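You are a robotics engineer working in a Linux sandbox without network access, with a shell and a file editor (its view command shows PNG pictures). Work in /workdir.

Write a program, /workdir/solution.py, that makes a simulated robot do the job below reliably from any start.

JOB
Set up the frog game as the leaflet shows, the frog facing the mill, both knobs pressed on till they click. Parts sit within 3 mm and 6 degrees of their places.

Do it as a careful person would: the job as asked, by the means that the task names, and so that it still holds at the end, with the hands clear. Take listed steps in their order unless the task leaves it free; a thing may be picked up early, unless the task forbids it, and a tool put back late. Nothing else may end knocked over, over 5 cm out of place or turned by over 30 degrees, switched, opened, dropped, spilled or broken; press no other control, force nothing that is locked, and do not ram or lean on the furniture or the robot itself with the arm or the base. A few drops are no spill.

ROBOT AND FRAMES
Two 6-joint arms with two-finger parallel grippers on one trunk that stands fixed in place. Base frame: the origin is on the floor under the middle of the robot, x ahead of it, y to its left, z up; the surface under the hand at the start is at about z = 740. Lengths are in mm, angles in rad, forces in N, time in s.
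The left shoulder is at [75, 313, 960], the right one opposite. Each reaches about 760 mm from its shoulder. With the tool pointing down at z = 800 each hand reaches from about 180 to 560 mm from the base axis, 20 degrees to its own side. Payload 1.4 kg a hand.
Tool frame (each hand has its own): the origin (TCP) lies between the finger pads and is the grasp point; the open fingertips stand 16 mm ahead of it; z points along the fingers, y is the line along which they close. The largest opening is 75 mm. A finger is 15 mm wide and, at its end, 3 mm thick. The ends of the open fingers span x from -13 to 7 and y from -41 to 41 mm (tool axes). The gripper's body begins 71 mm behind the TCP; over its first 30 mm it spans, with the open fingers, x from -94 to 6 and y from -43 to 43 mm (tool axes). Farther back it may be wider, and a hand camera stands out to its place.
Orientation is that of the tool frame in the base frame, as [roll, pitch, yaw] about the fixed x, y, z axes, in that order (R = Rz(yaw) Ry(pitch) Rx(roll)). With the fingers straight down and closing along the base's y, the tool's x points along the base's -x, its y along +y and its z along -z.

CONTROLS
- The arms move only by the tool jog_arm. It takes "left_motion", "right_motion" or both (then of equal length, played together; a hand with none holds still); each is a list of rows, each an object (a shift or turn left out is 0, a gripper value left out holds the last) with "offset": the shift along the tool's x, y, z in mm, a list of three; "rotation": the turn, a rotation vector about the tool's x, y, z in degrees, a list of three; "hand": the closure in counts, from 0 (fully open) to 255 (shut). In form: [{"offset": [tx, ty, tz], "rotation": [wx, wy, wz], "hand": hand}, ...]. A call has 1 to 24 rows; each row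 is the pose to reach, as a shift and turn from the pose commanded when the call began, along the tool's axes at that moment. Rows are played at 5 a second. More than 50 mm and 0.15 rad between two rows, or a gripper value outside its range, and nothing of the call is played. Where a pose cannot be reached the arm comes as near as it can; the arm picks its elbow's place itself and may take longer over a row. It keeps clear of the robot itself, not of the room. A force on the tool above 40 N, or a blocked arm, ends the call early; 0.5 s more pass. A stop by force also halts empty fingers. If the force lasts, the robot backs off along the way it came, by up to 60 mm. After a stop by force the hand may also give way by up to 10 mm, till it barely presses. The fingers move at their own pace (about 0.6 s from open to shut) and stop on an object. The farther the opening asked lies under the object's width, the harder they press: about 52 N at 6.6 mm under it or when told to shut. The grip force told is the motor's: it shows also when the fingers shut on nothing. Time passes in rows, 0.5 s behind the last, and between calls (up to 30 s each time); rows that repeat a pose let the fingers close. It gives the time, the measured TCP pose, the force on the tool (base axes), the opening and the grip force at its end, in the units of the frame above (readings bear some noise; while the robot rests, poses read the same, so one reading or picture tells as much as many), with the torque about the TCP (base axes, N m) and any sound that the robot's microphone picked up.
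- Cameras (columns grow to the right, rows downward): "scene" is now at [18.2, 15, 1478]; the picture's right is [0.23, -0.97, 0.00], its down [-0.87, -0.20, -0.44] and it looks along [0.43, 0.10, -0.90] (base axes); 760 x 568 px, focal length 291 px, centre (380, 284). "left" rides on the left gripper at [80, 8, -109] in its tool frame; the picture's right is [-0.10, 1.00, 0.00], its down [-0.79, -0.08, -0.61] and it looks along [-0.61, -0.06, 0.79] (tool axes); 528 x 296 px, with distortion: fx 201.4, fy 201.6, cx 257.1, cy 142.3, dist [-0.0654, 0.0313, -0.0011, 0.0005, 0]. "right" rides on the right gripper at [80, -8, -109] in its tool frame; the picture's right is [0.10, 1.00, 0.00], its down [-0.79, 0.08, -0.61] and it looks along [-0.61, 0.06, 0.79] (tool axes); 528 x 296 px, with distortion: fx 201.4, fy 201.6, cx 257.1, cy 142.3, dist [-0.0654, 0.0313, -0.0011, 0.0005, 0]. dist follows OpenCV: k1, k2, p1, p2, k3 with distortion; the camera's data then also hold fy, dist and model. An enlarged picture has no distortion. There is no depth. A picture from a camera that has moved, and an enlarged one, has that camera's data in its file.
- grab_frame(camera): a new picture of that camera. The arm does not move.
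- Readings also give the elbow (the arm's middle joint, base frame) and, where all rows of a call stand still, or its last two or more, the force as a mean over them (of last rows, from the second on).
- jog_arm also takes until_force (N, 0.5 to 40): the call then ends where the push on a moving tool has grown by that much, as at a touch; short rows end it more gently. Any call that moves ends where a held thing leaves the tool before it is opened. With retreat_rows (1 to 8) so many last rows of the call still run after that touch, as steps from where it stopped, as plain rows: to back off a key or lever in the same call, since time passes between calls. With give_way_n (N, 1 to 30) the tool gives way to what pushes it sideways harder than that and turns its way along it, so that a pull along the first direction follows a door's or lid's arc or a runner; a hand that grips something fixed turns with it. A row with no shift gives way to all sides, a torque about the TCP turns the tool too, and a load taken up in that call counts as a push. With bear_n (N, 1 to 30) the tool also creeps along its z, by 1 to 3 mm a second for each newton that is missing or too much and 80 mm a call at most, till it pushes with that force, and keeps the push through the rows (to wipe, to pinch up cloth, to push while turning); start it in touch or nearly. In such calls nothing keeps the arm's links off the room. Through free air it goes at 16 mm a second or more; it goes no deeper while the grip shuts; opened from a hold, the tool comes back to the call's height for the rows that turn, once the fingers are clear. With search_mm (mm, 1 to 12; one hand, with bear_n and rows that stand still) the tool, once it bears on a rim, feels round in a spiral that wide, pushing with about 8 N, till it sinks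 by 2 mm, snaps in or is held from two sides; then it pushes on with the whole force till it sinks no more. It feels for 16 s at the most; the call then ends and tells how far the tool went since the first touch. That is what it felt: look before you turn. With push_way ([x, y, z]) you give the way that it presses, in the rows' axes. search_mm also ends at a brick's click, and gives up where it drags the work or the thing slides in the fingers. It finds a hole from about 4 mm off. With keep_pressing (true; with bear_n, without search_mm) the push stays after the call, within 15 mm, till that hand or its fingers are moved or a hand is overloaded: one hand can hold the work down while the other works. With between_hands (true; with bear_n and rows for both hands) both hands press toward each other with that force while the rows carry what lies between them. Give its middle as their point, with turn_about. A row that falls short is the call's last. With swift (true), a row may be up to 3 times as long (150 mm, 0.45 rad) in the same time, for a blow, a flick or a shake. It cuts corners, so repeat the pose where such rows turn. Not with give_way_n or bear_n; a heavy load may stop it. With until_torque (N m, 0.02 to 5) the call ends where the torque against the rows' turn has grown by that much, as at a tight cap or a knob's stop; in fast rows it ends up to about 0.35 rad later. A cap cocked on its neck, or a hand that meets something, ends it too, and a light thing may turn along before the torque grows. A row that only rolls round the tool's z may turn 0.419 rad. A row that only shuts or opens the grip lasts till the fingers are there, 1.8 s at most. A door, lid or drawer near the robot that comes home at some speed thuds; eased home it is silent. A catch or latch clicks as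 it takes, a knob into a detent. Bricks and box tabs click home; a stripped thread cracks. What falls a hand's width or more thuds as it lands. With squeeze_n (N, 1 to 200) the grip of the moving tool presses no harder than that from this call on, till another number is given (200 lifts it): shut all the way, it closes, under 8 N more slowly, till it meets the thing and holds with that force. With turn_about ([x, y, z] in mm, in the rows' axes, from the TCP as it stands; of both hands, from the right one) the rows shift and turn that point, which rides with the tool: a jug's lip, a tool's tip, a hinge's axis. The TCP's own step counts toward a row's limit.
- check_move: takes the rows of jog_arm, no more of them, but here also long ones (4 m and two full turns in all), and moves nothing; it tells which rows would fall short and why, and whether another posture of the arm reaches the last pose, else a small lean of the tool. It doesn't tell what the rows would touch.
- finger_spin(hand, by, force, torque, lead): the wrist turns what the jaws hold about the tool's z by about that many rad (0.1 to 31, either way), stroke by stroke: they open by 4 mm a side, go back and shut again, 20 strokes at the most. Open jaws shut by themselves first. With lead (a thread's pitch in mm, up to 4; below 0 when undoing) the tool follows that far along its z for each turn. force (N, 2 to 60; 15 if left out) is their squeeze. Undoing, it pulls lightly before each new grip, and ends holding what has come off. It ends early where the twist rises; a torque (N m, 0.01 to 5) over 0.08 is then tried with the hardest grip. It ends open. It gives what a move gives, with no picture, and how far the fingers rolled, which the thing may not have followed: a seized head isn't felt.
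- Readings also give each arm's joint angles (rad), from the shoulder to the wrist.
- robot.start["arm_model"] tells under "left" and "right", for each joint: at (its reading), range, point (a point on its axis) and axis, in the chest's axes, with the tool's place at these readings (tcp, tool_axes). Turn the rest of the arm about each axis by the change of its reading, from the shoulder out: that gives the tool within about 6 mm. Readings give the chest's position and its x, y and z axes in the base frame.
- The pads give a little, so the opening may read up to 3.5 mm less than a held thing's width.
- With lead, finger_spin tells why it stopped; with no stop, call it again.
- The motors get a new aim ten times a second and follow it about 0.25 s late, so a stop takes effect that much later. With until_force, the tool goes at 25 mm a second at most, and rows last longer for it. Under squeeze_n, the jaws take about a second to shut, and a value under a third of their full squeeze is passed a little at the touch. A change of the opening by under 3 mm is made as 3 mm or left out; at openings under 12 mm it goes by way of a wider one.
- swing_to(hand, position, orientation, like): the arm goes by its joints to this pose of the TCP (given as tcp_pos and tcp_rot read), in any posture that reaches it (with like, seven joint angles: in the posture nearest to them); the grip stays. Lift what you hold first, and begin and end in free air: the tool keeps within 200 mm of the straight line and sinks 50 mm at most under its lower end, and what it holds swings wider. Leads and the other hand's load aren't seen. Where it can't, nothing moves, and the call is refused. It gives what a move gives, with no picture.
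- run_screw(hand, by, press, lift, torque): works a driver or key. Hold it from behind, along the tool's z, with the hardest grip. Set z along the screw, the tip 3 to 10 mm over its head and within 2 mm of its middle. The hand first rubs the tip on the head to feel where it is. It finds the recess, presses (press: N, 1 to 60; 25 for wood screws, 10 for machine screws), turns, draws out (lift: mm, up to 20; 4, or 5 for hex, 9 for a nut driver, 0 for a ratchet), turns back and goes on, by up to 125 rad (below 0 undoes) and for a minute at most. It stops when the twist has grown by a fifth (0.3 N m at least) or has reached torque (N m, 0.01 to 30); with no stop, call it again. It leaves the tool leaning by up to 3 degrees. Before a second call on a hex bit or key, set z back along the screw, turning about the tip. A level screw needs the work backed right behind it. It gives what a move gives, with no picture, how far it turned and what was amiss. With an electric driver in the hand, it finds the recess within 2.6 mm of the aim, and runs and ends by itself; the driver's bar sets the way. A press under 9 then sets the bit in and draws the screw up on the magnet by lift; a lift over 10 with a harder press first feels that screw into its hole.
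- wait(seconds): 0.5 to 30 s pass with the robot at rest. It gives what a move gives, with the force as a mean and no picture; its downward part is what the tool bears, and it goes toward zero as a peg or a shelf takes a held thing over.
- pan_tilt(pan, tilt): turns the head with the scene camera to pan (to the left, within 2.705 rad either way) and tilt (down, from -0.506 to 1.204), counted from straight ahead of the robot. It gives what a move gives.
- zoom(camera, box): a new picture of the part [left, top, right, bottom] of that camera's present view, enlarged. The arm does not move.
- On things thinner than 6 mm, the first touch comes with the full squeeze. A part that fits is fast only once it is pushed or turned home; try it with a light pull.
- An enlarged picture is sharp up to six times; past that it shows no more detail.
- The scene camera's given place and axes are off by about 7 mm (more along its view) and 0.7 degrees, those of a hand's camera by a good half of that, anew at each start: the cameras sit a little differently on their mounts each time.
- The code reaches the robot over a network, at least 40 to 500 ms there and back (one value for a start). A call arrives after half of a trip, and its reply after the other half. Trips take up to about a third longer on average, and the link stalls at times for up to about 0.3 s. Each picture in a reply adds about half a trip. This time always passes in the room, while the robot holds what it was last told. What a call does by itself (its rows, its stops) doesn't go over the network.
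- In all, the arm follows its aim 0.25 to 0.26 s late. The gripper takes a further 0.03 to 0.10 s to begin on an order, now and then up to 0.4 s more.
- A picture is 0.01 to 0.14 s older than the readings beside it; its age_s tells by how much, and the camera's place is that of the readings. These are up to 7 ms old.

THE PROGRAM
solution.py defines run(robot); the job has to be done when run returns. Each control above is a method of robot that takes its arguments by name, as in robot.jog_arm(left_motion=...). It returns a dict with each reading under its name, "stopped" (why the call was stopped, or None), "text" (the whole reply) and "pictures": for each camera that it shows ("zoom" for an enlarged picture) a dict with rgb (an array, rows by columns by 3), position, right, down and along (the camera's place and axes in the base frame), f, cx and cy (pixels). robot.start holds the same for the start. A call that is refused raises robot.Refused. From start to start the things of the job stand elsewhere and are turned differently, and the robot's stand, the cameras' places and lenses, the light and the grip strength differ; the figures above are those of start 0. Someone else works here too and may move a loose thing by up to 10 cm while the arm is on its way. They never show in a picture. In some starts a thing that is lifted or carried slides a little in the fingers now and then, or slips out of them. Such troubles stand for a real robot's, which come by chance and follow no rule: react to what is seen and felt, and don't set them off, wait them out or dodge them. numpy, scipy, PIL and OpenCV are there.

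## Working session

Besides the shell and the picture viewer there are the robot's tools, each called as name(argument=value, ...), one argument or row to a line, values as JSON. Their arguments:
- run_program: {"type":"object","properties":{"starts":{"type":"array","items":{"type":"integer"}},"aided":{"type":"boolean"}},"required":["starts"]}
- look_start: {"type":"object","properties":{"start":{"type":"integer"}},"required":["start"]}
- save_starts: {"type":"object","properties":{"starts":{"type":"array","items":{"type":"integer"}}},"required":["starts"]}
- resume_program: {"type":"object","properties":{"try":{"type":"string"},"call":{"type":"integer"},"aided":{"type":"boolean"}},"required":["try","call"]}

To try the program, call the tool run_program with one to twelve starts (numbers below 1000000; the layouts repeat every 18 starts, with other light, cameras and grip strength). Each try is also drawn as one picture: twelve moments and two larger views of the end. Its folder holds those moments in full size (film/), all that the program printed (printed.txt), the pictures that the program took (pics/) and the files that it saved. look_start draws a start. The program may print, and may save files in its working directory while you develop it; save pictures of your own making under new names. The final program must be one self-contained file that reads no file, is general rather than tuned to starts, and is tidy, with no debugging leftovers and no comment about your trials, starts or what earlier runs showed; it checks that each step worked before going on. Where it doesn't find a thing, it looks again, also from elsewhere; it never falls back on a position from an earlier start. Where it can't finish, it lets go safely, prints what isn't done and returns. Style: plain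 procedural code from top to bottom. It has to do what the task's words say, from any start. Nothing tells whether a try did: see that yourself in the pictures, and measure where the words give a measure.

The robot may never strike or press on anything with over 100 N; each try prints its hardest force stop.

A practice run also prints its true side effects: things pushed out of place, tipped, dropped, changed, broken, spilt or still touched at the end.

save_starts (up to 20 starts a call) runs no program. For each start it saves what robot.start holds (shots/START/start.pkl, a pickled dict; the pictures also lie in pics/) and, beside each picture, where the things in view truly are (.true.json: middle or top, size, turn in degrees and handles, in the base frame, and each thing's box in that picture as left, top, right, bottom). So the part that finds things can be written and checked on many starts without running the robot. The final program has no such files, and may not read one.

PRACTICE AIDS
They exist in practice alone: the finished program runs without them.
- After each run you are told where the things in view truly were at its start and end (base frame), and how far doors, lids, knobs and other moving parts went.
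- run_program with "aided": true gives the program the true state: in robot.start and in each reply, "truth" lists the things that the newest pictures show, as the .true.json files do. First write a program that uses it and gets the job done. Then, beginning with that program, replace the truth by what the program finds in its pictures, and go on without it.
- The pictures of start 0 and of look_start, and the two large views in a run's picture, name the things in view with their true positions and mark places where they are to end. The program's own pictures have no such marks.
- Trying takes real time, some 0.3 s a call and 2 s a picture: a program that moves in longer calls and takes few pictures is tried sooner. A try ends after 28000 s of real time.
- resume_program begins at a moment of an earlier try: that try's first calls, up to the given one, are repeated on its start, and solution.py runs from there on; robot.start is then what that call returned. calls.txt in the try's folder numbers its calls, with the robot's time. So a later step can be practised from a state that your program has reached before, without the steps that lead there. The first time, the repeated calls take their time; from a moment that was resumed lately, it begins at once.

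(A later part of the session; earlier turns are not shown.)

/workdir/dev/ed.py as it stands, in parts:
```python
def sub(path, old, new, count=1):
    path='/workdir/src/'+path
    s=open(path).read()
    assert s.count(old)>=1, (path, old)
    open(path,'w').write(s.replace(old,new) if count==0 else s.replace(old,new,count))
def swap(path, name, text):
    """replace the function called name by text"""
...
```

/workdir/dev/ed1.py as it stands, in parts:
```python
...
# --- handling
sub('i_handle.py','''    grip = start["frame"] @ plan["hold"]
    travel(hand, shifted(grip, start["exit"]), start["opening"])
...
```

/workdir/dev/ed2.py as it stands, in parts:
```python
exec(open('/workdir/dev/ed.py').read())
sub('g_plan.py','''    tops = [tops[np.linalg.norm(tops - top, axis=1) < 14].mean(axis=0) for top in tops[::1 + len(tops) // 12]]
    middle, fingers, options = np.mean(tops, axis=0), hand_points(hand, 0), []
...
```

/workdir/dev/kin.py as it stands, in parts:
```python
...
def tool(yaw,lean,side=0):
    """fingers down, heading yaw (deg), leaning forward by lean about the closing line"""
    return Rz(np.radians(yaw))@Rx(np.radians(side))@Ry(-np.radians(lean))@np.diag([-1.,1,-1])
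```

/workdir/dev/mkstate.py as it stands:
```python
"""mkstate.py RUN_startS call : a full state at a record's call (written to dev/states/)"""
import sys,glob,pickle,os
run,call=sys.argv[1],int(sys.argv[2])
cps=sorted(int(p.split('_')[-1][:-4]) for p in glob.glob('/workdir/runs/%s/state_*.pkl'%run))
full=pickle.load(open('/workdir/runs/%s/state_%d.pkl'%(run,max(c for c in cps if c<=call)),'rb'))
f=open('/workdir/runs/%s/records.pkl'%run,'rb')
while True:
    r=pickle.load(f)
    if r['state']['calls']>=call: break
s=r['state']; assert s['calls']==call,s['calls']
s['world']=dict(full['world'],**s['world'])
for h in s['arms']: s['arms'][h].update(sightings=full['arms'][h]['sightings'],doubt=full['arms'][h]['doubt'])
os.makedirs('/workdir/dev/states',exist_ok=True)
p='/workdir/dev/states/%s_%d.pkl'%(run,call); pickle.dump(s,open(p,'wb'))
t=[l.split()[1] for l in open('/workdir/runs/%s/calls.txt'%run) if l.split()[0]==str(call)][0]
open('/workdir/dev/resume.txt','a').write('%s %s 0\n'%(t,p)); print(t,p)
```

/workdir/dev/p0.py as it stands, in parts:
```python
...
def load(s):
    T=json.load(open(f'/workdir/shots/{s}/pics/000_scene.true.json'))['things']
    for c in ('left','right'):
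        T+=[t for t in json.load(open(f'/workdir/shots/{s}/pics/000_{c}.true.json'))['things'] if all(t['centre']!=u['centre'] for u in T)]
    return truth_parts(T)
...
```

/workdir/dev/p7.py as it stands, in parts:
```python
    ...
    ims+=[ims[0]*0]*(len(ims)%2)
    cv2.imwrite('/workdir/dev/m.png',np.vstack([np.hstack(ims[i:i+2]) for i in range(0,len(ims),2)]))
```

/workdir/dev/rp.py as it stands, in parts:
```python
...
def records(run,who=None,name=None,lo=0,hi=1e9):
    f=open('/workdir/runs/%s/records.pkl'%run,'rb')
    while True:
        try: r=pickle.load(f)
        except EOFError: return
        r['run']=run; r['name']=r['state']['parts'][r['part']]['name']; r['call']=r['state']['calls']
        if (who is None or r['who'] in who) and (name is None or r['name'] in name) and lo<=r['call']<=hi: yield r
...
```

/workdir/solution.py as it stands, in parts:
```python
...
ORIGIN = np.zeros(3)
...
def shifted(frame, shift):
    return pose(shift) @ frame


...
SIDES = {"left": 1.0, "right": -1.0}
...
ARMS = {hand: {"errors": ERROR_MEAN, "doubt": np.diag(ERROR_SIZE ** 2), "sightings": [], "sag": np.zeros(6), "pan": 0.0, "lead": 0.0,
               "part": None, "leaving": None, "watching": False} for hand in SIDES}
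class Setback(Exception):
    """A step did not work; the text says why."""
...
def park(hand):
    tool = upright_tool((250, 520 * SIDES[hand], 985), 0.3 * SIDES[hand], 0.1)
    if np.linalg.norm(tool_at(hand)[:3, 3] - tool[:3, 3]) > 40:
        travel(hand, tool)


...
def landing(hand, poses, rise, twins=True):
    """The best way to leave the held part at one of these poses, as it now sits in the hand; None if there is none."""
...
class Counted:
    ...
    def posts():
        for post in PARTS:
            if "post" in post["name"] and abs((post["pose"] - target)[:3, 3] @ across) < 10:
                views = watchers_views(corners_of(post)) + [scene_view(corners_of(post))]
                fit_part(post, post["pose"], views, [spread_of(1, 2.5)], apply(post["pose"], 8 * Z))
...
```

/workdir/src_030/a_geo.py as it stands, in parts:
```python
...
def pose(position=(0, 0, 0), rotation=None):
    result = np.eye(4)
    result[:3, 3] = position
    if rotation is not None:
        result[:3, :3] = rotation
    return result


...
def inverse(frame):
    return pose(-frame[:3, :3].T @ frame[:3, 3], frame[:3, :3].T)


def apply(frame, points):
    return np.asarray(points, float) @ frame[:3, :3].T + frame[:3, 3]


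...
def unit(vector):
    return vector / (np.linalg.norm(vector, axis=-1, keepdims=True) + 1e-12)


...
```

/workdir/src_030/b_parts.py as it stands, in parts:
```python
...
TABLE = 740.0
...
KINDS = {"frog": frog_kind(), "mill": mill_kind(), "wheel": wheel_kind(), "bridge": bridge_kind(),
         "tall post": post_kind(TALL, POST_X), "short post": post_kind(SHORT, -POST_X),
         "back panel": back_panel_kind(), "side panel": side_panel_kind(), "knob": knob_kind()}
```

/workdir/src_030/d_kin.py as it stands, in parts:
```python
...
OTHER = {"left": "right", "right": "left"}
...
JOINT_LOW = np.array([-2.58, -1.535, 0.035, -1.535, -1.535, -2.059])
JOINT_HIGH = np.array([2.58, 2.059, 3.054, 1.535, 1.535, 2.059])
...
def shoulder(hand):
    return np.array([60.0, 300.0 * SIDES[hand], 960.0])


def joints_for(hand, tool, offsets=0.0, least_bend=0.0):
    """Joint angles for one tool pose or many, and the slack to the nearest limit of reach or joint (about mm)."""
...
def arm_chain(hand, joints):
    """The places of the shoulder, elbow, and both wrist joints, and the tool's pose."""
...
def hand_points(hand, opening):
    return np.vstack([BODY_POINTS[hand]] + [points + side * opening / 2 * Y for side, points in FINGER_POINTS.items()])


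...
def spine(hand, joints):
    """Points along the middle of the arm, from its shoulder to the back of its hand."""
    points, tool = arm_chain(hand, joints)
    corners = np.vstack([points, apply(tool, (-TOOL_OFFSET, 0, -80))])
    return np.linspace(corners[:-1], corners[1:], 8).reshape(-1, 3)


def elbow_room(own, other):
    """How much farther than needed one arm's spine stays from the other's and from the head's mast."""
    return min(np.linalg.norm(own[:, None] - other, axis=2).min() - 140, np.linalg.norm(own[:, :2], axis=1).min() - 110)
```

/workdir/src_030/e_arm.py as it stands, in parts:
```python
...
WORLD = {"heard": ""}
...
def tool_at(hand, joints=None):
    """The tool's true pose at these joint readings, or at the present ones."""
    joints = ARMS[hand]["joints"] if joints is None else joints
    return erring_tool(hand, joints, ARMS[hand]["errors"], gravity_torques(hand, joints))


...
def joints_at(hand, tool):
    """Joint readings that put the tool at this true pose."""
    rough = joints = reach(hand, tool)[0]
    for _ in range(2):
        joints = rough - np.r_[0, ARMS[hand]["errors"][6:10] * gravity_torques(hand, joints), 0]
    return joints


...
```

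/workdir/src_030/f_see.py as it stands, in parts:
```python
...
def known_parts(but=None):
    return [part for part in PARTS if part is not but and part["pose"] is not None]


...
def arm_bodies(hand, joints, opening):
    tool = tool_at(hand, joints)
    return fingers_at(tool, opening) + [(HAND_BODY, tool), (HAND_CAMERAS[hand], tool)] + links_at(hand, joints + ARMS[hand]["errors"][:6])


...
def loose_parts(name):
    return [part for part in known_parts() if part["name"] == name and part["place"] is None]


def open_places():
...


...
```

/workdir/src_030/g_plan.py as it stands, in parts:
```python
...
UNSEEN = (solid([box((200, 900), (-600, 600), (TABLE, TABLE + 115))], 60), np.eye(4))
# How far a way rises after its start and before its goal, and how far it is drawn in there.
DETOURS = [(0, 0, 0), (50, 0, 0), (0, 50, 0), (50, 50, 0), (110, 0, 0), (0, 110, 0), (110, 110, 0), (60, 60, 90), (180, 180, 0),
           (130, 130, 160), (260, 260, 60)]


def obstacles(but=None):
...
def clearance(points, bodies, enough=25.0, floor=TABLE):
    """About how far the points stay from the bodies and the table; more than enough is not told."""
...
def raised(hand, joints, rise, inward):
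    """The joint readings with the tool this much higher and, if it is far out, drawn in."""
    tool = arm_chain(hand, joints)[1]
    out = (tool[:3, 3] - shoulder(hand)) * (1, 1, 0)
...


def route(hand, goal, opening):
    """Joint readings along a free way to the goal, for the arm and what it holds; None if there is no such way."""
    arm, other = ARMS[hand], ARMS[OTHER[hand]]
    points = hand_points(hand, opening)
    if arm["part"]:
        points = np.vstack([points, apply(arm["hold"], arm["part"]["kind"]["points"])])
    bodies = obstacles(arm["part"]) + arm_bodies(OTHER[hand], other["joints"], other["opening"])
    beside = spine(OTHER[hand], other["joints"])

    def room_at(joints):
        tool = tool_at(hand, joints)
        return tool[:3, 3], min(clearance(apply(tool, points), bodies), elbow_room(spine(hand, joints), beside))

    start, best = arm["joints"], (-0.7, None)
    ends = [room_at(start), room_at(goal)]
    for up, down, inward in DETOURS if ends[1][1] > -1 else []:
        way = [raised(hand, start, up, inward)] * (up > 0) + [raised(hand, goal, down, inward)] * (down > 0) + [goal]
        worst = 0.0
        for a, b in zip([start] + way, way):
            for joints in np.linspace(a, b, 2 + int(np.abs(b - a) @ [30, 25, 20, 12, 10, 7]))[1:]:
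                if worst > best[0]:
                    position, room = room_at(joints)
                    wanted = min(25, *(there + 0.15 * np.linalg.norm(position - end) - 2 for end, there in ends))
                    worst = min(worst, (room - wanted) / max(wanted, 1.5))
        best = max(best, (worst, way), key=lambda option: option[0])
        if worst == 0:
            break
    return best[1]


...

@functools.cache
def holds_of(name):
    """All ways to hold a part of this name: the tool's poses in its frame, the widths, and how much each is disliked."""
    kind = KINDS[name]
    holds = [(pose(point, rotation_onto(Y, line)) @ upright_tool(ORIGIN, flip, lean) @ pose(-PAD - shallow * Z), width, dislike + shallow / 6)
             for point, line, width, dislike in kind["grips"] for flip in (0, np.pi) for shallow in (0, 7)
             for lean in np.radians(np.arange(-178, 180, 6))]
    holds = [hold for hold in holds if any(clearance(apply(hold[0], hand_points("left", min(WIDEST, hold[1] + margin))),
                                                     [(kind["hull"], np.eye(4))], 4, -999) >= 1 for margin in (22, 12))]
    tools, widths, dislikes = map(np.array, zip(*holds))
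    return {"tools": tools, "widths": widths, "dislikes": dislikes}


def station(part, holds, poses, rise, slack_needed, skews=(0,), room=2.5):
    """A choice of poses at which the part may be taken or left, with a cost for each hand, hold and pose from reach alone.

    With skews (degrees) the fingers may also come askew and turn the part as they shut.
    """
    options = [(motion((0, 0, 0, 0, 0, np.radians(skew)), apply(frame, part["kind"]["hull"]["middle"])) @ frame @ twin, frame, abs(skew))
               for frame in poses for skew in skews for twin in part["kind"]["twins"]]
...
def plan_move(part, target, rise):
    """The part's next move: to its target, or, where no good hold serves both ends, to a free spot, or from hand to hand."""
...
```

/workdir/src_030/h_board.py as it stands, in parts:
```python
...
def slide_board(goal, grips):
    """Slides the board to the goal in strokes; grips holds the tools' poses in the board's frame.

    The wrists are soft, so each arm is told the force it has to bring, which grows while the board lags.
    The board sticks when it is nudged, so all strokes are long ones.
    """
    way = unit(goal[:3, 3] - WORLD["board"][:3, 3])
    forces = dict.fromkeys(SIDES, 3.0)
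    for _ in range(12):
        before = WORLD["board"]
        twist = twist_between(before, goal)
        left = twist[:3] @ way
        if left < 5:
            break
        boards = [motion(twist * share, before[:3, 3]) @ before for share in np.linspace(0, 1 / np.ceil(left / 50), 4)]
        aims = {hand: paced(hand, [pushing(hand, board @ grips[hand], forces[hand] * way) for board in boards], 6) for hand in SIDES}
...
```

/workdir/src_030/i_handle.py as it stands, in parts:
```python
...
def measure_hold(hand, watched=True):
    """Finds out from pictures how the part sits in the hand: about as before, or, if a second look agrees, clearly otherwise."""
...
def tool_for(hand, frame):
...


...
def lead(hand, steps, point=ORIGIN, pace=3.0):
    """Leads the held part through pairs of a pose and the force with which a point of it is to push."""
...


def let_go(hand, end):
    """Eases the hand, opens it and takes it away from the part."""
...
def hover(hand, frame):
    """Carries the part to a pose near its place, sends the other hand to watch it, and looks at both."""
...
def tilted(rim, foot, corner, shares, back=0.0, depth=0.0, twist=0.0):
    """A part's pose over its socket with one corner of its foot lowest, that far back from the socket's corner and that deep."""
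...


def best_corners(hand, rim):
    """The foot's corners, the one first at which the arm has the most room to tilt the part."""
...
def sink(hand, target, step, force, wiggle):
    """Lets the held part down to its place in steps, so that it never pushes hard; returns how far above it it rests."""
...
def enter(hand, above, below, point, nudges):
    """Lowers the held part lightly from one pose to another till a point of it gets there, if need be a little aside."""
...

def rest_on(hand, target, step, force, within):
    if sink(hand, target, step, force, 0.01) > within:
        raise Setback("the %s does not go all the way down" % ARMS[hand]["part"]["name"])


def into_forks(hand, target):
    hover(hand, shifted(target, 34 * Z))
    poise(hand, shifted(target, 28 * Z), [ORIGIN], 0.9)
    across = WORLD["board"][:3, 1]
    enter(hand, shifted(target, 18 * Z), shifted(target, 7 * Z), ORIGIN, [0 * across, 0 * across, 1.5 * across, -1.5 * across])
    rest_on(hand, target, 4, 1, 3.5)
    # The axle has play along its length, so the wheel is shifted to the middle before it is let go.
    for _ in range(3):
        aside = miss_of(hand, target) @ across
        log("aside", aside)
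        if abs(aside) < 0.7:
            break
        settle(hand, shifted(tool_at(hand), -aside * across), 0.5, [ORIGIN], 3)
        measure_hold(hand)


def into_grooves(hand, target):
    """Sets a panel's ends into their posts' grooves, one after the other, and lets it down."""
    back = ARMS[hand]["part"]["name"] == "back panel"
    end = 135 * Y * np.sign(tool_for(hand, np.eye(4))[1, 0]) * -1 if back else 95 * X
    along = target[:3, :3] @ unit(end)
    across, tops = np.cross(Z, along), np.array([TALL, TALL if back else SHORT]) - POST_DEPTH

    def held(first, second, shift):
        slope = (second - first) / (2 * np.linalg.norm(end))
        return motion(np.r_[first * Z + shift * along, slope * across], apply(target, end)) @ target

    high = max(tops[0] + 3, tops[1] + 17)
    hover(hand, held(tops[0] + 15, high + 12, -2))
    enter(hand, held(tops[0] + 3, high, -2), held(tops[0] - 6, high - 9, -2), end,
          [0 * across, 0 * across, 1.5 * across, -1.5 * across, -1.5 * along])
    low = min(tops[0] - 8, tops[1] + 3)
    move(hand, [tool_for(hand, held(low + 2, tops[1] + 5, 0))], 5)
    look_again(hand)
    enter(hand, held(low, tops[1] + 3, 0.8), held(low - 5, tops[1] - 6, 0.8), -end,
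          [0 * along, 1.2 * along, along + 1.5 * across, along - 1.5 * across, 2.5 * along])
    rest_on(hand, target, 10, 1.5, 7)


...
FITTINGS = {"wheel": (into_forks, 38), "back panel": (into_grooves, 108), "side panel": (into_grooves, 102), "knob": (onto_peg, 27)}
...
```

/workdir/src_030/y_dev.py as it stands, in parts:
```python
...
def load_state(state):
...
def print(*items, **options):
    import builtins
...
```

```bash
cd /workdir; cat > /tmp/e.py <<'E'
exec(open('/workdir/dev/ed.py').read())
sub('i_handle.py','''    hover(hand, held(tops[0] + 15, high + 12, -2))
    enter(hand, held(tops[0] + 3, high, -2), held(tops[0] - 6, high - 9, -2), end,
''','''    hover(hand, held(tops[0] + 15, high + 12, -2))
    enter(hand, held(tops[0] + 3, high, -1.3), held(tops[0] - 6, high - 9, 0), end,
''')
sub('i_handle.py','''    rest_on(hand, target, 10, 1.5, 7)
''','''    down_grooves(hand, target, across)
''')
sub('i_handle.py','''def into_grooves(hand, target):''','''def down_grooves(hand, target, across):
    """Lets a panel down between its posts. An end that has missed its groove wedges; lifted and swept across, it finds the groove."""
    for sweep in (4, 5, 6, 0):
        if sink(hand, target, 5, 1.5, 0.01) < 3:
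            return
        lead(hand, [(shifted(target, 32 * Z + side * sweep * across), ORIGIN) for side in (0, 1, -1, 0)], pace=2)
    raise Setback("the %s does not go all the way down" % ARMS[hand]["part"]["name"])


def into_grooves(hand, target):''')
sub('i_handle.py','''def rest_on(hand, target, step, force, within):
    if sink(hand, target, step, force, 0.01) > within:
        raise Setback("the %s does not go all the way down" % ARMS[hand]["part"]["name"])


''','')
sub('i_handle.py','''    rest_on(hand, target, 4, 1, 3.5)
''','''    if sink(hand, target, 4, 1, 0.01) > 3.5:
        raise Setback("the wheel does not go all the way down")
''')
sub('h_board.py','dict.fromkeys(SIDES, 3.0)','dict.fromkeys(SIDES, 5.0)')
E
python /tmp/e.py; cat > dev/exp1.py <<'E'

def set_up_game():
    hand = next(h for h in SIDES if ARMS[h]["part"])
    arm = ARMS[hand]; target = arm["end"]["frame"]
    along = target[:3, :3] @ (Y if arm["part"]["name"] == "back panel" else X)
    measure_hold(hand)
    down_grooves(hand, target, np.cross(Z, along))
    let_go(hand, landing(hand, [target], 0, False) or arm["end"])
    park(hand)
E
sh dev/build.sh; cat dev/exp1.py >> solution.py
```

```text
2704 solution.py
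```

resume_program(
  try="030_start65",
  call=568,
)

```text
start 65: the program ran to its end; ended at 981 s after 34 calls; force stops 0; side effects: none; picture: runs/032_start65/film.png
truly, at the start (base frame, mm): tall post middle [700.0, 276.0, 794.0], turned -66.0 degrees; short post middle [432.0, 348.0, 769.0], turned -73.0 degrees; tall post middle [643.0, 344.0, 794.0], turned -89.0 degrees; short post middle [443.0, 452.0, 769.0], turned -107.0 degrees; back panel middle [540.0, 310.0, 792.0], turned 0.0 degrees; side panel middle [540.0, 260.0, 784.0], turned 0.0 degrees; side panel middle [540.0, 210.0, 784.0], turned 0.0 degrees; cast frog middle [633.0, -252.0, 773.0], turned -64.0 degrees; mill frame middle [509.0, -269.0, 763.0], turned -126.0 degrees; paddle wheel middle [390.0, -158.0, 753.0], turned -76.0 degrees; bridge middle [750.0, -291.0, 767.0], turned -128.0 degrees; bridge middle [575.0, -422.0, 767.0], turned -102.0 degrees; post knob middle [314.0, -262.0, 754.0], turned -96.0 degrees; post knob middle [516.0, -405.0, 754.0], turned -77.0 degrees; game board middle [550.0, -15.0, 757.0], turned -90.0 degrees
truly, at the end (base frame, mm): tall post middle [475.0, -158.0, 812.0], turned -179.0 degrees; short post middle [272.0, -158.0, 787.0], turned -90.0 degrees; tall post middle [476.0, 126.0, 812.0], turned -90.0 degrees; short post middle [272.0, 126.0, 787.0], turned -180.0 degrees; back panel middle [475.0, -15.0, 821.0], turned -90.0 degrees; side panel middle [540.0, 260.0, 784.0], turned 0.0 degrees; side panel middle [540.0, 210.0, 784.0], turned 0.0 degrees; cast frog middle [413.0, -17.0, 798.0], turned -90.0 degrees; mill frame middle [315.0, -17.0, 788.0], turned -90.0 degrees; paddle wheel middle [315.0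, -16.0, 799.0], turned -90.0 degrees; bridge middle [334.0, -102.0, 792.0], turned -90.0 degrees; bridge middle [334.0, 70.0, 792.0], turned -90.0 degrees; post knob middle [314.0, -262.0, 754.0], turned -96.0 degrees; post knob middle [516.0, -405.0, 754.0], turned -77.0 degrees; game board middle [374.0, -16.0, 757.0], turned -90.0 degrees
```

```bash
cd /workdir; grep -v "fit measure\| hold \[" runs/032_start65/log.txt | cut -c1-150 | head -60
```

```text
571 sink [-2.1  4.7 57.9] [1.3 0.6 0.5] [ 3.5 -1.6  0.6]
572 sink [-0.8  4.2 48.5] [1.1 0.3 0.5] [ 3.2 -1.8  1.1]
573 sink [-1.   3.6 40.4] [0.9 0.2 0.4] [ 1.2 -1.3  0.4]
574 sink [-1.2  3.7 32.7] [0.9 0.1 0.2] [-2.6  1.7 -1.4]
575 sink [-0.9  3.1 25.7] [0.8 0.1 0.2] [ 1.5 -1.2 -0.5]
576 sink [-1.1  2.9 20. ] [0.8 0.1 0.1] [1.3 0.  2.3]
577 sink [-1.5  2.5 16.3] [0.6 0.1 0. ] [0.6 0.2 4.6]
578 sink [-1.8  1.9 13.4] [0.4 0.1 0. ] [0.9 0.5 7. ]
579 sink [-2.3  1.3 12.2] [ 0.3  0.2 -0.1] [-0.9  1.9  6.7]
580 sink [-3.   0.6 10. ] [-0.   0.2 -0.1] [-0.3  1.7  7.9]
581 sink [-3.1 -0.1  9.5] [-0.1  0.4 -0.1] [-3.3  5.8  8.9]
582 sink [-2.7  0.3  8. ] [-0.4  0.3 -0. ] [-1.6  2.2  8.5]
583 sink [-2.6 -0.1  7.9] [-0.6  0.3  0.1] [-1.   3.4  8.5]
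584 sink [-2.7  0.8  7.2] [-0.3  0.4 -0.1] [-0.3  3.3 10.7]
587 rests [-4.8  0.4  9.9] [-0.2  2.1 -0.1]
589 sink [-3.1  2.6 21.2] [0.4 0.6 0.1] [ 2.7 -0.8 -0.5]
590 sink [-2.9  2.4 14.6] [0.3 0.5 0.2] [ 0.2 -0.3  0.8]
591 sink [-2.4  2.2  8.7] [0.3 0.5 0.2] [-0.4  0.3 -0.4]
592 sink [-2.4  1.8  2.6] [0.2 0.4 0.2] [ 1.5 -0.7  0.2]
593 sink [-2.5  1.9  1.3] [0.2 0.4 0.1] [0.  0.2 4.6]
594 sink [-2.5  1.9  1.3] [0.2 0.4 0.1] [0.6 0.2 4.2]
595 sink [-1.5  2.8 -0.4] [0.4 0.3 0.4] [-2.9 -0.8  4.9]
598 rests [-0.9  1.2  0.3] [-0.5 -0.4 -0. ]
602 END (back panel side panel side panel knob knob) 980.90
```

```bash
cd /workdir; awk '$1>=322 && $1<=350' runs/030_start62/log.txt | grep -v "settled\|follow\|sight" | cut -c1-190; echo; awk '$1>=335 && $1<=370' runs/029_start51/log.txt | grep -v "settled\|follow\|sight\|CHECK" | cut -c1-190 | head -30; cat dev/p8.py
```

```text
322 fit measure_hold bridge 0.85 0 ((r 0.83 56) (l 0.87 88)) [ 0.3 -0.2  0.4  0.3 -0.4 -0.3] 
322 hold [ 0.2 -0.3 -0.4  0.5 -0.3  0.2]
322 rests [0.6 0.3 2.1] [ 0.5 -0.9 -0.4]
330 fit look_closer bridge 0.82 0 ((l 0.76 139) (s 0.88 121)) [ 1.8 -0.7  0.1  0.  -1.2 -0.4] 
330 DONE bridge True True
331 CHECKPOINT 434.60 889.45 68.42
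333 STEP tall post at [ 102. -142.] 1
334 fit look_closer tall post 0.88 0 ((s 0.88 150)) [ 0.2  0.  -0.   0.  -0.1 -0. ] 
334 PLAN tall post left 10.38 True 24 [-9.7  0.  95.5] [ 7.7  0.  -6.4] (46 46) False
337 fit come_to tall post 0.86 0 ((l 0.86 150)) [-0.4  3.5 -0.2  0.1  0.   0.7] 
337 fit mistaken short post 0.58 0 ((l 0.58 150)) [ 1.5  3.5  0.4  0.3  0.  -3.5] 
339 fit come_to tall post 0.90 0 ((l 0.90 150)) [ 0.6 -2.2  0.3  0.1 -0.1 -0.8] 
342 grasp 23.10 24
345 fit measure_hold tall post 0.82 0 ((s 0.64 70) (l 0.91 150)) [-1.2 -1.2  1.3 -0.4  1.   0.7] 
345 hold [ 0.  -0.6 -2.  -0.5  1.1 -0.5]
345 corners ((10 [-1 -1]) (6.78 [-1  1]) (5.82 [ 1 -1]) (-8.56 [1 1]))
345 SETBACK the left arm has no free way 

340 newness 1.00
340 confirm scene 1 back panel 0.20 [481.3 288.9 745. ] up [ 0.  0. 10.] rivals ((back  [ 0.  0. 10.] 0.20 -0.00) (back  [ 0.  0. 10.] 0.20 -0.00)) 
341 newness 1.00
341 confirm scene 1 back panel 0.20 [481.2 286.  745. ] up [ 0.  0. 10.] rivals ((back  [ 0.  0. 10.] 0.20 -0.00) (back  [ 0.  0. 10.] 0.26 -0.04)) 
342 newness 1.00
342 confirm scene 1 back panel 0.20 [484.6 289.3 745. ] up [ 0.  0. 10.] rivals ((back  [ 0.  0. 10.] 0.20 -0.00) (back  [ 0.  0. 10.] 0.21 -0.01)) 
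343 newness 1.00
343 confirm scene 1 back panel 0.20 [484.  288.7 745. ] up [ 0.  0. 10.] rivals ((back  [ 0.  0. 10.] 0.20 -0.00) (back  [ 0.  0. 10.] 0.25 -0.05)) 
344 newness 0.87
344 confirm scene 1 back panel 0.96 [478.7 313.7 767.5] up [-8.6  0.6  5. ] rivals ((back  [ 8.6 -0.6  5. ] 0.96 -0.01) (back  [ 8.8 -1.6  4.5] 0.51 -0.46)) 
344 STEP back panel at [102.   0.] 4
344 watch left 138 1.03 [-109.4  -12.6   84.5] [ 3.4 -7.3 -6. ]
348 fit inspect back panel 0.85 0 ((l 0.75 150) (s 0.96 150)) [ 2.5  1.7 -4.1 -0.2  0.2  0. ] 
348 newness 0.62
348 confirm left 2 back panel 0.85 [481.2 315.3 763.3] up [-8.6  0.5  5. ] rivals () 
350 fit look_closer back panel 0.88 0 ((l 0.80 150) (s 0.97 150)) [ 0.4  0.2 -0.4  0.   0.1  0. ] 
351 PLAN back panel right 11.56 True 6 [  0.  -59.5  71.6] [-0.   9.3 -3.7] (28 28) False
352 SETBACK the right arm has no free way 
355 fit look_closer side panel 0.64 0 ((s 0.64 101)) [-3.8 -3.8 -0.1  0.9  0.3 -0.9] 
355 STEP back panel at [102.   0.] 5
356 fit look_closer back panel 0.97 0 ((s 0.97 150)) [-0.  -0.1  0.   0.1 -0.1 -0. ] 
356 PLAN back panel left 12.82 True 6 [-0.  59.5 71.6] [ 0.  -9.3 -3.7] (28 28) False
357 SETBACK the left arm has no free way 
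359 STEP back panel at [102.   0.] 6
360 fit look_closer back panel 0.96 0 ((s 0.96 150)) [ 0.   0.   0.   0.  -0.1 -0. ] 
360 PLAN back panel right 13.90 True 6 [  0.  -59.5  71.6] [-0.   9.3 -3.7] (28 28) False
360 SETBACK the right arm has no free way 
362 STEP back panel at [102.   0.] 7
363 fit look_closer back panel 0.96 0 ((s 0.96 150)) [ 0.   0.  -0.   0.  -0.1 -0. ] 
363 PLAN back panel left 18.14 True 6 [-0.  65.7 61.4] [ 0.  -8.8 -4.7] (28 28) False
# why no plan: p8.py RUN call name
exec(open('/workdir/dev/rp.py').read())
def log(*a): pass
load_state(pickle.load(open('/workdir/runs/%s/state_%s.pkl'%(sys.argv[1],sys.argv[2]),'rb')))
name=sys.argv[3]
for part in loose_parts(name):
    holds=holds_of(name); st=pick_station(part,holds)
    print(name,part['pose'][:3,3].round(),'up',part['pose'][2,:3].round(2),'reachable',np.isfinite(st['least']).sum(axis=1))
    for h in SIDES:
        for m in unlike_moves(st,h,5): print('  ',h,round(m['cost'],1),m['hold'][:3,3].round(),(m['hold'][:3,2]*10).round(),round(m['width']),m['ends'][0]['opening'])
    place=[p for n,p in open_places() if n==name][0]; t=time.time()
    plan=plan_move(part,WORLD['board']@place,FITTINGS.get(name,(0,35))[1])
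    print('  plan',plan and (plan['hand'],round(plan['cost'],1),plan['final'],'takings' in plan),'%.0fs'%(time.time()-t))
    if not plan: d=plan_draw(part); print('  draw',d and d['way'].round())
```

```bash
cd /workdir; cat > dev/q1.py <<'E'
# why no route: q1.py RUN call name   (state checkpoint; plans and tries the route to the pick)
exec(open('/workdir/dev/rp.py').read())
def log(*a): pass
def explain(hand,goal,opening):
    arm, other = ARMS[hand], ARMS[OTHER[hand]]
    points = hand_points(hand, opening)
    if arm["part"]: points = np.vstack([points, apply(arm["hold"], arm["part"]["kind"]["points"])])
    named=[(p['name'],(p['kind']['hull'],p['pose'])) for p in known_parts(arm['part'])]
    bodies = obstacles(arm["part"]); named+=[('body%d'%k,b) for k,b in enumerate(bodies[len(named):])]
    named+=[('arm',b) for b in arm_bodies(OTHER[hand], other["joints"], other["opening"])]
    beside = spine(OTHER[hand], other["joints"])
    def room_at(j):
        t=tool_at(hand,j); P=apply(t,points)
        r=[(clearance(P,[b],25,0),n) for n,b in named]+[(P[:,2].min()-TABLE,'table'),(elbow_room(spine(hand,j),beside),'elbow')]
        m=min(r); return t[:3,3].round(),round(m[0],1),m[1]
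    start=arm['joints']
    print(' start',room_at(start),start.round(2),'goal',room_at(goal),goal.round(2))
    for up,down,inward in DETOURS:
        way = [raised(hand, start, up, inward)] * (up > 0) + [raised(hand, goal, down, inward)] * (down > 0) + [goal]
        rs=[room_at(j) for a,b in zip([start]+way,way) for j in np.linspace(a,b,2+int(np.abs(b - a) @ [30, 25, 20, 12, 10, 7]))[1:]]
        print('  ',up,down,inward,min(rs,key=lambda r:r[1]))
if __name__=='__main__' and len(sys.argv)>3:
    load_state(pickle.load(open('/workdir/runs/%s/state_%s.pkl'%(sys.argv[1],sys.argv[2]),'rb')))
    name=sys.argv[3]; part=loose_parts(name)[0]
    place=[p for n,p in open_places() if n==name][0]
    plan=plan_move(part,WORLD['board']@place,FITTINGS.get(name,(0,35))[1])
    hand,start=plan['hand'],plan['ends'][0]; tool=shifted(start['frame']@plan['hold'],start['exit'])
    print(hand,plan['cost'],tool[:3,3].round(),tool[:3,2].round(2),start['exit'].round(),route(hand,joints_at(hand,tool),start['opening']) is not None)
    explain(hand,joints_at(hand,tool),start['opening'])
E
ls runs/029_start51/state_35*; python dev/q1.py 029_start51 352 "back panel"; for r in 029_start55 029_start48 029_start53; do grep -n "no free way" runs/$r/log.txt | head -3; done; grep -c "no free way" runs/02[89]*/log.txt runs/030*/log.txt | grep -v ":0"
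```

```text
runs/029_start51/state_352.pkl
runs/029_start51/state_357.pkl
left 12.312477670912093 [412. 216. 811.] [ 0.79  0.59 -0.14] [-30. -22.  15.] False
 start (array([252., 520., 985.]), 25, 'arm') [ 0.8   0.12  1.67  1.29 -0.03  0.54] goal (array([412., 216., 811.]), np.float64(2.9), 'back panel') [-0.72  0.8   2.36 -0.93  1.33  0.47]
   0 0 0 (array([441., 247., 814.]), np.float64(-3.0), 'back panel')
   50 0 0 (array([454., 255., 817.]), np.float64(-8.5), 'tall post')
   0 50 0 (array([413., 215., 822.]), np.float64(-2.5), 'back panel')
   50 50 0 (array([413., 215., 822.]), np.float64(-2.5), 'back panel')
   110 0 0 (array([463., 246., 820.]), np.float64(-10.9), 'tall post')
   0 110 0 (array([413., 215., 817.]), np.float64(-2.0), 'back panel')
   110 110 0 (array([413., 215., 817.]), np.float64(-2.0), 'back panel')
   60 60 90 (array([413., 215., 817.]), np.float64(-2.0), 'back panel')
   180 180 0 (array([415., 213., 823.]), np.float64(-1.4), 'back panel')
   130 130 160 (array([413., 215., 817.]), np.float64(-1.8), 'back panel')
   260 260 60 (array([417., 212., 822.]), np.float64(-0.7), 'back panel')
261:309 SETBACK the right arm has no free way 
540:632 SETBACK the left arm has no free way 
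449:526 SETBACK the left arm has no free way 
runs/029_start48/log.txt:1
runs/029_start51/log.txt:6
runs/029_start53/log.txt:1
runs/029_start55/log.txt:1
runs/030_start62/log.txt:1
```

```bash
cd /workdir; cat > dev/q2.py <<'E'
import sys; args=sys.argv[1:]; sys.argv[1:]=[]
exec(open('/workdir/dev/q1.py').read())
r=list(records('030_start62',lo=345,hi=345))[0]
full=pickle.load(open('/workdir/runs/030_start62/state_331.pkl','rb')); load_state(full); load_state(r['state'])
hand='left'; arm=ARMS[hand]; part=arm['part']; arm['hold']=inverse(tool_at(hand))@r['best'][0]
end=landing(hand,[WORLD['board']@KINDS['tall post']['places'][0]],35); target=end['frame']
rim = shifted(target, (WORLD["board"][2, 3] - target[2, 3]) * Z)
c=best_corners(hand,rim); goal=joints_at(hand,tool_for(hand,tilted(rim,part['kind']['foot'],c[0],1,3,-14)))
print(route(hand,goal,arm['opening']) is not None); explain(hand,goal,arm['opening'])
E
python dev/q2.py; for x in "029_start55 309" "029_start48 632" "029_start53 526"; do set -- $x; awk -v c=$2 '$1>=c-14 && $1<=c' runs/$1/log.txt | grep "STEP\|PLAN\|SETB\|grasp\|DRAW\|HAND" | cut -c1-150; done
```

```text
False
 start (array([722., 300., 870.]), 25, 'arm') [-0.08  1.25  0.48  0.61  0.36 -0.31] goal (array([ 471., -138.,  884.]), np.float64(14.2), 'body0') [-0.68  0.87  1.23  0.24 -0.69  0.65]
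   0 0 0 (array([714., 227., 867.]), np.float64(-1.1), 'body3')
   50 0 0 (array([652., 306., 795.]), np.float64(-42.4), 'table')
   0 50 0 (array([713., 224., 875.]), np.float64(0.7), 'body3')
   50 50 0 (array([652., 306., 795.]), np.float64(-42.4), 'table')
   110 0 0 (array([644., 291., 848.]), np.float64(-7.9), 'body1')
   0 110 0 (array([712., 224., 884.]), np.float64(1.2), 'body3')
   110 110 0 (array([643., 306., 848.]), np.float64(-7.8), 'body1')
   60 60 90 (array([669., 299., 917.]), np.float64(-2.7), 'back panel')
   180 180 0 (array([666., 304., 888.]), np.float64(-3.0), 'back panel')
   130 130 160 (array([693., 298., 920.]), np.float64(5.4), 'back panel')
   260 260 60 (array([674., 302., 917.]), np.float64(-2.9), 'back panel')
297 PLAN back panel right 17.92 True 6 [  -0.  -104.9   83.2] [-0.   1.7 -9.8] (28 28) False
306 grasp 5.10 6
309 SETBACK the right arm has no free way 
624 STEP side panel at [  0. 142.] 2
631 PLAN side panel left 5.00 True 6.00 [-12.5   0.   33.1] [-5.3  0.   8.5] (28.00) True
632 SETBACK the left arm has no free way 
515 STEP side panel at [  0. 142.] 1
516 PLAN side panel left 8.38 True 43.90 [-74.3  -4.8  21.4] [7.5 6.5 0.9] (65.90) True
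523 grasp 44.80 43.90
526 HANDOVER side panel 4.48 [ 397.1 -111.3  892. ] [ 8.6 -1.3 -4.9] [-0.1  4.  -9.1] [-24.    0.   43.3] 6.00
526 SETBACK the left arm has no free way 
```

```bash
cd /workdir; sed -n '1,62p' src/d_kin.py
```

```text
# ---------------------------------------------------------------- the arms' geometry

SIDES = {"left": 1.0, "right": -1.0}
OTHER = {"left": "right", "right": "left"}
UPPER_ARM, FOREARM, FOREARM_BEND = 264.0, np.hypot(245, 60), np.arctan2(60, 245)
WRIST_LINK, TOOL_LENGTH, TOOL_OFFSET = 74.0, 166.3, 44.0
JOINT_LOW = np.array([-2.58, -1.535, 0.035, -1.535, -1.535, -2.059])
JOINT_HIGH = np.array([2.58, 2.059, 3.054, 1.535, 1.535, 2.059])
LEVEL_TOOL = np.array([[0, 0, 1.0], [0, 1, 0], [-1, 0, 0]])
# An arm's errors: 6 joint offsets, the flex of 4 joints under gravity, and twists of its foot and of its camera's mount.
ERROR_MEAN = np.r_[np.zeros(6), -0.001, -0.003, -0.004, -0.018, 0, 0, 0, 0, -0.016, 0, np.zeros(6)]
ERROR_SIZE = np.r_[0.008, 0.012, 0.016, 0.035, 0.02, 0.016, 0.0015, 0.002, 0.0025, 0.009,
                   12, 7, 4, 0.005, 0.006, 0.012, 2.5, 2.5, 2.5, 0.007, 0.007, 0.007]


def shoulder(hand):
    return np.array([60.0, 300.0 * SIDES[hand], 960.0])


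def joints_for(hand, tool, offsets=0.0, least_bend=0.0):
    """Joint angles for one tool pose or many, and the slack to the nearest limit of reach or joint (about mm)."""
    x, y, z = np.moveaxis(tool[..., :3, 3] - TOOL_LENGTH * tool[..., :3, 2] - TOOL_OFFSET * tool[..., :3, 0] - shoulder(hand), -1, 0)
    pan = np.arctan2(y, x)
    ahead = np.cos(pan) * tool[..., 0, 2] + np.sin(pan) * tool[..., 1, 2]
    across = np.cos(pan)[..., None] * tool[..., 1, :3] - np.sin(pan)[..., None] * tool[..., 0, :3]
    pitch = np.arctan2(-tool[..., 2, 2], ahead)
    out, up = np.hypot(x, y) - 20 - WRIST_LINK * np.cos(pitch), z + WRIST_LINK * np.sin(pitch)
    span = np.hypot(out, up)
    bend = np.arccos(np.clip((span ** 2 - UPPER_ARM ** 2 - FOREARM ** 2) / (2 * UPPER_ARM * FOREARM), -1, np.cos(least_bend)))
    lift = np.arctan2(out, up) - np.arctan2(FOREARM * np.sin(bend), UPPER_ARM + FOREARM * np.cos(bend))
    elbow = bend + FOREARM_BEND
    joints = np.stack([pan, lift, elbow, pitch + np.pi / 2 - lift - elbow, np.arcsin(np.clip(across[..., 2], -1, 1)),
                       np.arctan2(across[..., 0], across[..., 1])], axis=-1) - offsets
    return joints, np.minimum(UPPER_ARM + FOREARM - span, 150 * np.minimum(joints - JOINT_LOW, JOINT_HIGH - joints).min(axis=-1))


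def arm_chain(hand, joints):
    """The places of the shoulder, elbow, and both wrist joints, and the tool's pose."""
    pan, lift, elbow, pitch, yaw, roll = joints
    slopes = np.array([np.pi / 2, lift, lift + elbow - FOREARM_BEND, lift + elbow + pitch])
    links = np.c_[np.sin(slopes) * np.cos(pan), np.sin(slopes) * np.sin(pan), np.cos(slopes)]
    points = shoulder(hand) + np.cumsum(links * np.array([[20], [UPPER_ARM], [FOREARM], [WRIST_LINK]]), axis=0)
    axes = rot_z(pan) @ rot_y(slopes[3] - np.pi / 2) @ rot_z(yaw) @ rot_x(roll) @ LEVEL_TOOL
    return points, pose(points[3] + TOOL_LENGTH * axes[:, 2] + TOOL_OFFSET * axes[:, 0], axes)


def joint_rates(hand, joints):
    """The tool's twist for each joint's turn (6 x 6)."""
    points, tool = arm_chain(hand, joints)
    across = rot_z(joints[0])[:, 1]
    axes = np.array([Z, across, across, across, np.cross(unit(points[3] - points[2]), across), tool[:3, 2]])
    on_axes = np.vstack([shoulder(hand), points, points[3]])
    return np.vstack([np.cross(axes, tool[:3, 3] - on_axes).T, axes.T])


def gravity_torques(hand, joints):
    """The torque (N m) that holds the arm's weight at the four joints from the shoulder to the wrist."""
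    points, tool = arm_chain(hand, joints)
    middles = np.vstack([(points[:3] + points[1:]) / 2, points[3] + 45 * tool[:3, 2]])
    weights = 0.00981 * np.array([1.4, 1.0, 0.45, 1.1])
    across = np.array([-np.sin(joints[0]), np.cos(joints[0]), 0])
    axes = np.array([across, across, across, np.cross(unit(points[3] - points[2]), across)])
```

```bash
cd /workdir; cat > /tmp/e.py <<'E'
exec(open('/workdir/dev/ed.py').read())
sub('g_plan.py','''# How far a way rises after its start and before its goal, and how far it is drawn in there.
DETOURS = [(0, 0, 0), (50, 0, 0), (0, 50, 0), (50, 50, 0), (110, 0, 0), (0, 110, 0), (110, 110, 0), (60, 60, 90), (180, 180, 0),
           (130, 130, 160), (260, 260, 60)]
''','''# How a way may leave either of its ends: how far the tool goes back along itself, then up, and in toward the shoulder.
WAYS_OFF = [(0, 0, 0), (0, 50, 0), (0, 110, 0), (0, 60, 90), (0, 180, 0), (60, 70, 0), (0, 130, 160), (100, 150, 60), (0, 260, 60)]
DETOURS = sorted(itertools.product(WAYS_OFF, WAYS_OFF), key=lambda ends: np.sum(np.multiply(ends, (2, 1, 1))))
''')
swap('g_plan.py','raised','''def way_off(hand, joints, back, rise, inward):
    """The joint readings on a way that leads the tool back along itself, then up and, if it is far out, in."""
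    tool = arm_chain(hand, joints)[1] @ pose(-back * Z)
    out = (tool[:3, 3] - shoulder(hand)) * (1, 1, 0)
    tools = [tool] * (back > 0) + [shifted(tool, rise * Z - np.clip(np.linalg.norm(out) - 400, 0, inward) * unit(out))] * (rise > 0)
    return [np.clip(joints_for(hand, tool, 0, 0.35)[0], JOINT_LOW + 0.05, JOINT_HIGH - 0.05) for tool in tools]
''')
sub('g_plan.py','''    for up, down, inward in DETOURS if ends[1][1] > -1 else []:
        way = [raised(hand, start, up, inward)] * (up > 0) + [raised(hand, goal, down, inward)] * (down > 0) + [goal]
        worst = 0.0
        for a, b in zip([start] + way, way):
            for joints in np.linspace(a, b, 2 + int(np.abs(b - a) @ [30, 25, 20, 12, 10, 7]))[1:]:
                if worst > best[0]:
                    position, room = room_at(joints)
                    wanted = min(25, *(there + 0.15 * np.linalg.norm(position - end) - 2 for end, there in ends))
                    worst = min(worst, (room - wanted) / max(wanted, 1.5))
        best = max(best, (worst, way), key=lambda option: option[0])
        if worst == 0:
            break
    return best[1]
''','''
    @functools.cache
    def lack_of_room(a, b):
        worst = 0.0
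        for joints in np.linspace(a, b, 2 + int(np.abs(np.subtract(b, a)) @ [30, 25, 20, 12, 10, 7]))[1:]:
            if worst < best[0]:
                position, room = room_at(joints)
                wanted = min(25, *(there + 0.15 * np.linalg.norm(position - end) - 2 for end, there in ends))
                worst = max(worst, (wanted - room) / max(wanted, 1.5))
        return worst

    for first, last in DETOURS if ends[1][1] > -1 else []:
        way = [start] + way_off(hand, start, *first) + way_off(hand, goal, *last)[::-1] + [goal]
        lacks = [lack_of_room(tuple(a), tuple(b)) for a, b in zip(way, way[1:])]
        best = min(best, (max(lacks), way[1:]), key=lambda option: option[0])
        if best[0] == 0:
            break
    return best[1]
''')
sub('g_plan.py','start, best = arm["joints"], (-0.7, None)','start, best = arm["joints"], (0.7, None)')
E
python /tmp/e.py; cat > dev/q3.py <<'E'
# routes in recorded situations: time and result
exec(open('/workdir/dev/rp.py').read())
def log(*a): pass
def at(run,call):
    cps=sorted(int(p.split('_')[-1][:-4]) for p in glob.glob('/workdir/runs/%s/state_*.pkl'%run))
    WORLD.clear(); load_state(pickle.load(open('/workdir/runs/%s/state_%d.pkl'%(run,max(c for c in cps if c<=call)),'rb')))
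    rs=list(records(run,lo=call,hi=call))
    if rs and call not in cps or rs and rs[-1]['who']=='measure_hold':
        r=rs[-1]; load_state(r['state'])
        for h,arm in ARMS.items():
            if arm['part']: arm['hold']=inverse(tool_at(h))@r['best'][0]; arm['part']['pose']=r['best'][0]
def go(hand,tool,opening):
    t=time.time(); w=route(hand,joints_at(hand,tool),opening); print('  route',w and [tool_at(hand,j)[:3,3].round() for j in w],'%.1fs'%(time.time()-t))
if __name__=='__main__' and len(sys.argv)==1:
    at('030_start62',345); hand='left'; arm=ARMS[hand]; part=arm['part']
    end=landing(hand,[WORLD['board']@KINDS['tall post']['places'][0]],35); target=end['frame']
    rim = shifted(target, (WORLD["board"][2, 3] - target[2, 3]) * Z)
    c=best_corners(hand,rim); go(hand,tool_for(hand,tilted(rim,part['kind']['foot'],c[0],1,3,-14)),arm['opening'])
    for run,call,name in (('029_start51',352,'back panel'),('029_start51',357,'back panel'),('029_start48',632,'side panel')):
        at(run,call); part=loose_parts(name)[0]; place=[p for n,p in open_places() if n==name][0]
        plan=plan_move(part,WORLD['board']@place,FITTINGS[name][1]); s=plan['ends'][0]; print(run,plan['hand'],plan['cost'])
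        go(plan['hand'],shifted(s['frame']@plan['hold'],s['exit']),s['opening'])
    at('029_start55',309); hand='right'; end=landing(hand,[WORLD['board']@KINDS['back panel']['places'][0]],108)
    go(hand,tool_for(hand,shifted(end['frame'],100*Z)),6)
E
python dev/q3.py
```

```text
  route [array([ 613.,  304., 1091.]), array([ 471., -138.,  884.])] 2.6s
029_start51 left 12.312477670912093
  route None 6.4s
029_start51 right 13.564309986684485
  route None 6.2s
029_start48 left 8.351879057815506
  route [array([356.,  96., 977.]), array([358.,  98., 867.])] 0.4s
  route [array([ 352.,  231., 1060.]), array([ 491., -152., 1180.]), array([ 529., -134., 1061.]), array([ 474., -130.,  960.])] 1.2s
```

```bash
cd /workdir; python - <<'E'
import cv2,glob,numpy as np
ims=[]
for s in (49,50,51,52,53,54,55,56,58,59):
    f=sorted(glob.glob('/workdir/runs/029_start%d/pics/*_zoom.png'%s),key=lambda p:int(p.split('/')[-1].split('_')[0]))
    g=sorted(glob.glob('/workdir/runs/029_start%d/film/*.png'%s))[-1]
    im=cv2.imread(g); 
    if s==49: print(im.shape)
    im=cv2.resize(im,(480,int(480*im.shape[0]/im.shape[1]))); cv2.putText(im,str(s),(5,25),0,0.9,(0,255,255),2); ims.append(im)
ims+= [np.zeros_like(ims[0])]*2
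cv2.imwrite('/workdir/dev/m.png',np.vstack([np.hstack(ims[k:k+4]) for k in (0,4,8)]))
E
```

```text
(400, 640, 3)
```

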